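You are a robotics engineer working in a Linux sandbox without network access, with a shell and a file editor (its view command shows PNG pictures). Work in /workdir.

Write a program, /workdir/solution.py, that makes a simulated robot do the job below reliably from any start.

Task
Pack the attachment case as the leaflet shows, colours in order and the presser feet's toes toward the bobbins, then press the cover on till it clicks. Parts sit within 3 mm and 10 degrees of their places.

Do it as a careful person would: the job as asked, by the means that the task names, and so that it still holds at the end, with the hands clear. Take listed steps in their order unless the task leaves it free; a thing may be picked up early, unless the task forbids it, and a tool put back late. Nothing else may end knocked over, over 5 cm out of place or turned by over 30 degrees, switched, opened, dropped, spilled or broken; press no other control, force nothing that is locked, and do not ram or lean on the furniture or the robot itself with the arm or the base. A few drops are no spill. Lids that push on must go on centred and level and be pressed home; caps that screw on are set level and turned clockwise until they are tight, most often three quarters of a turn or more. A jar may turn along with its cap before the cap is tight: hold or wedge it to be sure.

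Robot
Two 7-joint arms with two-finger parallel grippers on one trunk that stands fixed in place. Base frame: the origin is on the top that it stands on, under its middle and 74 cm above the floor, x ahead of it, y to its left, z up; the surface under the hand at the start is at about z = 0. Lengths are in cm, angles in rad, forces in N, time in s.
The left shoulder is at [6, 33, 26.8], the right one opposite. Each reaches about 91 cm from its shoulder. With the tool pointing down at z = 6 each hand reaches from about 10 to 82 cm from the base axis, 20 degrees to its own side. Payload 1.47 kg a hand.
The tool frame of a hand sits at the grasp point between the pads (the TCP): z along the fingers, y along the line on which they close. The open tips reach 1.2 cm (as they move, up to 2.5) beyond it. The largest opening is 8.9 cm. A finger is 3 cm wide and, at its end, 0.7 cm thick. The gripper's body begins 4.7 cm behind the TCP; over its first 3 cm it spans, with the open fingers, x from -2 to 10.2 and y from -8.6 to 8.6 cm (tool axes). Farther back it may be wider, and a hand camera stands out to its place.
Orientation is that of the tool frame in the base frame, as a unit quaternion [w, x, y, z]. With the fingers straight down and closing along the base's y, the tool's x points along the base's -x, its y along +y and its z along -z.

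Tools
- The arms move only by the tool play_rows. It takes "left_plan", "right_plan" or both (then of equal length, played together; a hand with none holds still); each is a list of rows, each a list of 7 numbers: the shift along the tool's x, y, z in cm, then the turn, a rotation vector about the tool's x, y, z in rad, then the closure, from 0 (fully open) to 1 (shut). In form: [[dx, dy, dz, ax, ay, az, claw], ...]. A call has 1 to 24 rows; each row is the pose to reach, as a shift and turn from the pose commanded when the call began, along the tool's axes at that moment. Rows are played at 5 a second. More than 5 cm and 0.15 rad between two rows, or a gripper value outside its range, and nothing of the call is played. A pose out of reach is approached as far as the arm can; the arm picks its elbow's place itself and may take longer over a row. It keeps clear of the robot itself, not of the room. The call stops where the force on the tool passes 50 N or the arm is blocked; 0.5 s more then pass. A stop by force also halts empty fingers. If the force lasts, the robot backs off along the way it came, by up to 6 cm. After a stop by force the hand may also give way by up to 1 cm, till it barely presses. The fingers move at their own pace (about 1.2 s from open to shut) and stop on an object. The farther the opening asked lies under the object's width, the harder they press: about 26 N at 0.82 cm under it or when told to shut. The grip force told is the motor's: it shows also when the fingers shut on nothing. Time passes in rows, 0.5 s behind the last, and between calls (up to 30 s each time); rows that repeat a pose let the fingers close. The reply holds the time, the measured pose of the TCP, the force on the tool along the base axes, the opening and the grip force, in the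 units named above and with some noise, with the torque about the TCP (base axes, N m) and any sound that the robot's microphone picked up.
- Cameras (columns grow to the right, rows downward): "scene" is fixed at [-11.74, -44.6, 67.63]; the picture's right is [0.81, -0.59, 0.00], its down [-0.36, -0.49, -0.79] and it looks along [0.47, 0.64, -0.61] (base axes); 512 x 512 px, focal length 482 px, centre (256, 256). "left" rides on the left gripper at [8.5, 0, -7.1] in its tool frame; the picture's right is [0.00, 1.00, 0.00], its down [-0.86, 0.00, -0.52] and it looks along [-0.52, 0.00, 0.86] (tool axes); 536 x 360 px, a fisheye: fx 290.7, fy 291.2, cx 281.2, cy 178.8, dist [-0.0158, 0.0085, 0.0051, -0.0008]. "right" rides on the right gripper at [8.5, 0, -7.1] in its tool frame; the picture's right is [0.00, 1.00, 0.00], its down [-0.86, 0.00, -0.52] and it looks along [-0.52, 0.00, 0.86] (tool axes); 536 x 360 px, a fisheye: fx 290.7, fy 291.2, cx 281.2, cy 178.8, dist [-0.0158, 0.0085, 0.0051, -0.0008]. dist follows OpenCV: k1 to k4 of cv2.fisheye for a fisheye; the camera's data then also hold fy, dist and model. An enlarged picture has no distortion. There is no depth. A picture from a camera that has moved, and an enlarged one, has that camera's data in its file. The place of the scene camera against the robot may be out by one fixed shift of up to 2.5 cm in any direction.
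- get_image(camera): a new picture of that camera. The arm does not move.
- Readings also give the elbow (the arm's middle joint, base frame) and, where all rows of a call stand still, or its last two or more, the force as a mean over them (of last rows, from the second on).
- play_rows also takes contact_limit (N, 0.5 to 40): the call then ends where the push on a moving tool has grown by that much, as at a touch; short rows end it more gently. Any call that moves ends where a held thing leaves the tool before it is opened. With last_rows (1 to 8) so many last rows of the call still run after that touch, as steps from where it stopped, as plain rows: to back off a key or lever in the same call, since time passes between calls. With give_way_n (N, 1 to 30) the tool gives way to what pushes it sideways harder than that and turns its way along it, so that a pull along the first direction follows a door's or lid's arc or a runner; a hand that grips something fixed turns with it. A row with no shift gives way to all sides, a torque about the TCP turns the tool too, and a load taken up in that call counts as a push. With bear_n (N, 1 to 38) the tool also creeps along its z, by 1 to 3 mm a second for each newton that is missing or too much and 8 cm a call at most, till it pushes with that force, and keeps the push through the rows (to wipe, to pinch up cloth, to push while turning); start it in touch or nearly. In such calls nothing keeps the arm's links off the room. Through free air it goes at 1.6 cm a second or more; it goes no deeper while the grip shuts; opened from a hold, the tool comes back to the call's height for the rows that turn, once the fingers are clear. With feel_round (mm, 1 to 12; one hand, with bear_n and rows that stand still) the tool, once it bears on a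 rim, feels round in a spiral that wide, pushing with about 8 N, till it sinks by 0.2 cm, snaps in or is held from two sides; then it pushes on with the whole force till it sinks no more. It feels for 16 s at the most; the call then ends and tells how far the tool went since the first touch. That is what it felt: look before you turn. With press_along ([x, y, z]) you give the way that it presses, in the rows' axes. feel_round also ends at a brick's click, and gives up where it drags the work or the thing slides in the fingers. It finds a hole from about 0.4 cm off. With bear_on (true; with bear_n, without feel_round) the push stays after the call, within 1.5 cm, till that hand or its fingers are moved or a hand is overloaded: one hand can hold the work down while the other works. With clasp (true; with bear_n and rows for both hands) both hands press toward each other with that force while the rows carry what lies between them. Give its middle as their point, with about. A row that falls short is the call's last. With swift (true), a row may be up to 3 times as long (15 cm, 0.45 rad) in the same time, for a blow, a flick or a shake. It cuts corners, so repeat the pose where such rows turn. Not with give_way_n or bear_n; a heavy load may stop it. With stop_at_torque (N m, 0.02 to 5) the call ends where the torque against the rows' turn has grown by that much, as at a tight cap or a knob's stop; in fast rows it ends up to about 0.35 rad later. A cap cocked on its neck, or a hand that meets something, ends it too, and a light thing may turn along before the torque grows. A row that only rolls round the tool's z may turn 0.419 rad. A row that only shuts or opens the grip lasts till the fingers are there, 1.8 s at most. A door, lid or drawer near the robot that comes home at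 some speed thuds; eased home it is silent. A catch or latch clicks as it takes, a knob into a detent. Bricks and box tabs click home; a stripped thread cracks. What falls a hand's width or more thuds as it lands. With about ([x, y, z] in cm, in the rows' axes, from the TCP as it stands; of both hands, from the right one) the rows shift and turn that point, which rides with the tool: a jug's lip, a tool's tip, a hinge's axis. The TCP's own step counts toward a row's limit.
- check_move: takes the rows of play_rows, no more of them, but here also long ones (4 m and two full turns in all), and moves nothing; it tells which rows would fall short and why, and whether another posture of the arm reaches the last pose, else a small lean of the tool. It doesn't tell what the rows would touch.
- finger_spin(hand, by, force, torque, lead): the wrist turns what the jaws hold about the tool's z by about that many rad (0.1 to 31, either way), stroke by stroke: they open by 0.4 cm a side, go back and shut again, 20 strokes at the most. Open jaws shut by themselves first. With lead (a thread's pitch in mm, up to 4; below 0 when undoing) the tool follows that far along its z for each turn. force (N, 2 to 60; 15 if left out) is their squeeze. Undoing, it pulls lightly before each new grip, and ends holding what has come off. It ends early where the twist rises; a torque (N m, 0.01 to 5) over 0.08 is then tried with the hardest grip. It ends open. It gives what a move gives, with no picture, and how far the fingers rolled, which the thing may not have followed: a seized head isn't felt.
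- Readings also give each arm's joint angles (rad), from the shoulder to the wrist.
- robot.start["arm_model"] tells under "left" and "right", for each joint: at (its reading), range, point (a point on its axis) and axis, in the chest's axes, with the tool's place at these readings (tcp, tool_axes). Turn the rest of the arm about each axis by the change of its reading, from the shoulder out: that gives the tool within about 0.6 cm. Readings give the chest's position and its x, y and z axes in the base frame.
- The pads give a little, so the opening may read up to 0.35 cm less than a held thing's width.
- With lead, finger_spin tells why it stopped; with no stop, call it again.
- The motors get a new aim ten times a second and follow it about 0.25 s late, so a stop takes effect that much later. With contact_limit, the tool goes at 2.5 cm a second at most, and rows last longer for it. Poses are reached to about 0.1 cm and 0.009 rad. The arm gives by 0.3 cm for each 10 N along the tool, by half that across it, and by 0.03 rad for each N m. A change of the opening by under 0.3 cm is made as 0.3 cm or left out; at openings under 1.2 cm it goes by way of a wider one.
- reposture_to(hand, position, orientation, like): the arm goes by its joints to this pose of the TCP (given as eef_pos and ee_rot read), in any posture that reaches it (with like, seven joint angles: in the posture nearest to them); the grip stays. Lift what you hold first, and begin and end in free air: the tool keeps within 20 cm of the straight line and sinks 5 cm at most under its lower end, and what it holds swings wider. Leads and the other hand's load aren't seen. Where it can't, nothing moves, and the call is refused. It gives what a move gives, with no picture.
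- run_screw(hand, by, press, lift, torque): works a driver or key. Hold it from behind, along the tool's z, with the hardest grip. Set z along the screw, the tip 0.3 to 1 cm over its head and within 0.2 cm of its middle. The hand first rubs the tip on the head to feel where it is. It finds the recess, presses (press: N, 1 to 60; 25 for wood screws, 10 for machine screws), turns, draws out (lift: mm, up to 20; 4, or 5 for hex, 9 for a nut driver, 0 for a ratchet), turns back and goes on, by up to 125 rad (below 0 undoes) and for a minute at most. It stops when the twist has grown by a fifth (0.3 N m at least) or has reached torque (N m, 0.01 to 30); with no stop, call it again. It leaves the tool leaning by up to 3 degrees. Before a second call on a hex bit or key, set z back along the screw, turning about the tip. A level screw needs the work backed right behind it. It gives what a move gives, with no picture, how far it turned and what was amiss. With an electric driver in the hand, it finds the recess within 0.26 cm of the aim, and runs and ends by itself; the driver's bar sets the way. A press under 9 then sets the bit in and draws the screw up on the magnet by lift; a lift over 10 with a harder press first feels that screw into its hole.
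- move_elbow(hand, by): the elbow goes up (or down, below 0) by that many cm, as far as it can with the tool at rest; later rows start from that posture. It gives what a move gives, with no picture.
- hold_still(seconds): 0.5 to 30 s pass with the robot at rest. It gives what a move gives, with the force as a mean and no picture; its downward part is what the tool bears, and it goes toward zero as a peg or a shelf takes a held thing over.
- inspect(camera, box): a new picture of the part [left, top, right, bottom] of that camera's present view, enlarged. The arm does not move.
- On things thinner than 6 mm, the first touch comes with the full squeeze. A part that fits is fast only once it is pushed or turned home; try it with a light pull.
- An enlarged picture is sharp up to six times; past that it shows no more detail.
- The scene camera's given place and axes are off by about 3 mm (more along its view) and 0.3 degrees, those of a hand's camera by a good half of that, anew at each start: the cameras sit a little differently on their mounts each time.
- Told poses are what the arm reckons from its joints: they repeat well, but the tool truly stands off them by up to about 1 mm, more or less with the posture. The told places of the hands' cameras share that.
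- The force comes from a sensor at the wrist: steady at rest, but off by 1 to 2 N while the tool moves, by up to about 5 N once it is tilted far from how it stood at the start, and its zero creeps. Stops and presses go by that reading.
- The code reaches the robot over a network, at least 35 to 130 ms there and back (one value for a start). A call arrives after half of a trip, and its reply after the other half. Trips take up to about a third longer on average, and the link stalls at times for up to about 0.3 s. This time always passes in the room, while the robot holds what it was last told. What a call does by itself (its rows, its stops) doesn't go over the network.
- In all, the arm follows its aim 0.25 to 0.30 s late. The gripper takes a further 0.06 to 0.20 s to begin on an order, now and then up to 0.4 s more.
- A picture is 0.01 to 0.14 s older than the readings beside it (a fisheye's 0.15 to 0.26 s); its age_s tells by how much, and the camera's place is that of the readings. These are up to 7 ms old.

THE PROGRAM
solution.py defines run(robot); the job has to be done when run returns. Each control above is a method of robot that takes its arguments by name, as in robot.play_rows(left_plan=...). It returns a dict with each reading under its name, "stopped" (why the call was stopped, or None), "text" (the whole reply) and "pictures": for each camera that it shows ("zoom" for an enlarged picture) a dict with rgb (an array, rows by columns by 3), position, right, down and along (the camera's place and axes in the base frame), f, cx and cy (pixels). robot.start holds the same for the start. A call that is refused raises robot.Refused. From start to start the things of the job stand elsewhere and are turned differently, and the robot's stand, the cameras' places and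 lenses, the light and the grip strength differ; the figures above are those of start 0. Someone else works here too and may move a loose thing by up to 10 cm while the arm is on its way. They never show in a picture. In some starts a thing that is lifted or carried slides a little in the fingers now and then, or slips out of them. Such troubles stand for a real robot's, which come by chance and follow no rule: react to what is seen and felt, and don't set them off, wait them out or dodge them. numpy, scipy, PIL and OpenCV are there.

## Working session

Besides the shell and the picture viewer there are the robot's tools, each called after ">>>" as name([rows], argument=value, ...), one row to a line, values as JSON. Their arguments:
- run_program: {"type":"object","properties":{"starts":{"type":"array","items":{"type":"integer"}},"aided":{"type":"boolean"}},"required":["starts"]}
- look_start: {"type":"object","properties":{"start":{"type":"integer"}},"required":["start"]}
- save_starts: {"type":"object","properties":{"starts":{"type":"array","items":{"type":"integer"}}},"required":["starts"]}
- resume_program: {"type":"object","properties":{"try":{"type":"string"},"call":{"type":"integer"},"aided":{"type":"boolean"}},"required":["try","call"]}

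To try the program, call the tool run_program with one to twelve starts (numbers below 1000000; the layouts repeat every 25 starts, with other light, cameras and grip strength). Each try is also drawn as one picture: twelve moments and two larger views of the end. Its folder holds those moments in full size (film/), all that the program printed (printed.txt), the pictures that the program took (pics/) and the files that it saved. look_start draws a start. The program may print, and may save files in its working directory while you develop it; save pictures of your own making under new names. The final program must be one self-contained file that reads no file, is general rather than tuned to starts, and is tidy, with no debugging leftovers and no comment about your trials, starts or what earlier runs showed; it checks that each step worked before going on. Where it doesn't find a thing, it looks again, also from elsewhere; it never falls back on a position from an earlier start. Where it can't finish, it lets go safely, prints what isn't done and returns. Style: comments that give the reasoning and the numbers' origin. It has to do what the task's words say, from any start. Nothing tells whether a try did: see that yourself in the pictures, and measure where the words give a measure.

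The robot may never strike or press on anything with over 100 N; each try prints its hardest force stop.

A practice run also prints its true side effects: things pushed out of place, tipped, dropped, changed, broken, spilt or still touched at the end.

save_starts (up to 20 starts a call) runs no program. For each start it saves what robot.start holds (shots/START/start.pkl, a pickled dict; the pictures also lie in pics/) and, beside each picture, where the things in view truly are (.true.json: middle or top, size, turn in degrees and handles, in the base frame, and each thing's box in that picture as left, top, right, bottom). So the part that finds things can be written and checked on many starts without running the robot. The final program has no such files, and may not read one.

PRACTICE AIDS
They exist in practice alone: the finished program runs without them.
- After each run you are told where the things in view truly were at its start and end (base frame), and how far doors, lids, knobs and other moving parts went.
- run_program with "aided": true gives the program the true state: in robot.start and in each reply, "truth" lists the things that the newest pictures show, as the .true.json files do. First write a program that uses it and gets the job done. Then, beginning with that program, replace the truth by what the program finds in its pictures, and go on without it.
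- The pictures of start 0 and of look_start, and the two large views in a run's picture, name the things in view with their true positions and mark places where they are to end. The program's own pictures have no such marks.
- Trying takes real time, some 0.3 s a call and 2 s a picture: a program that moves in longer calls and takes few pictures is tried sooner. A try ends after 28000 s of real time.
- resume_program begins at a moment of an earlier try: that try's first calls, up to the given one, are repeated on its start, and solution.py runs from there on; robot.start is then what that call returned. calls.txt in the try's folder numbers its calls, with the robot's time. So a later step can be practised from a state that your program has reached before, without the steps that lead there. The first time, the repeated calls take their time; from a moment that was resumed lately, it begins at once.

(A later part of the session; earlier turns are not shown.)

View /workdir/v_panel.png

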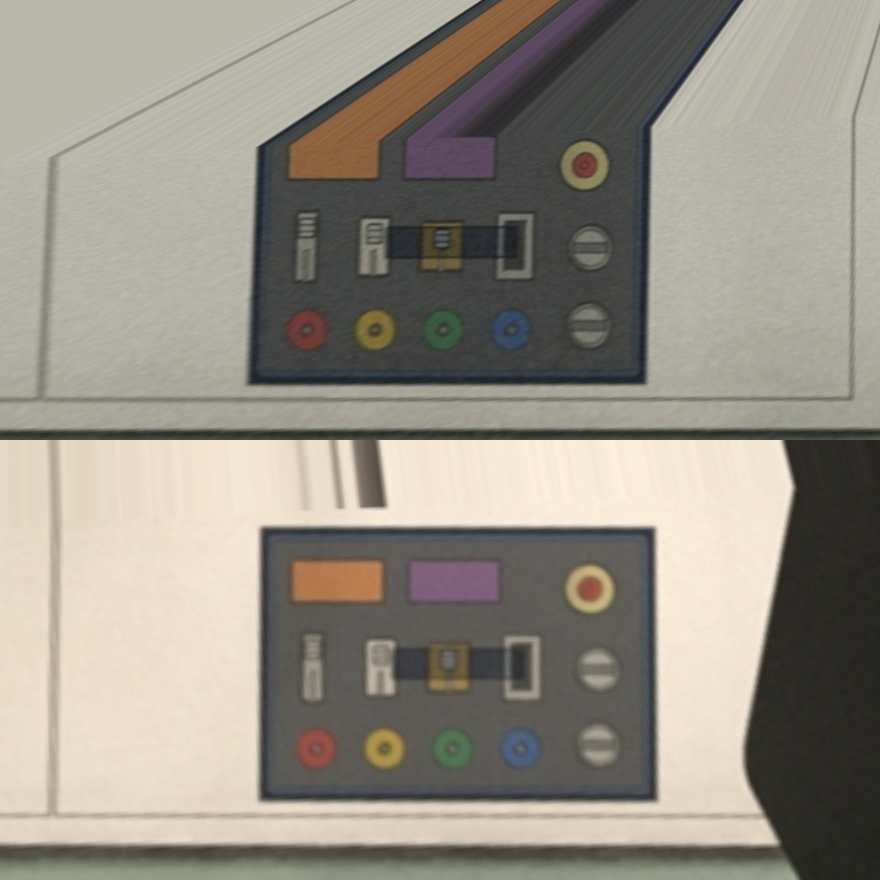

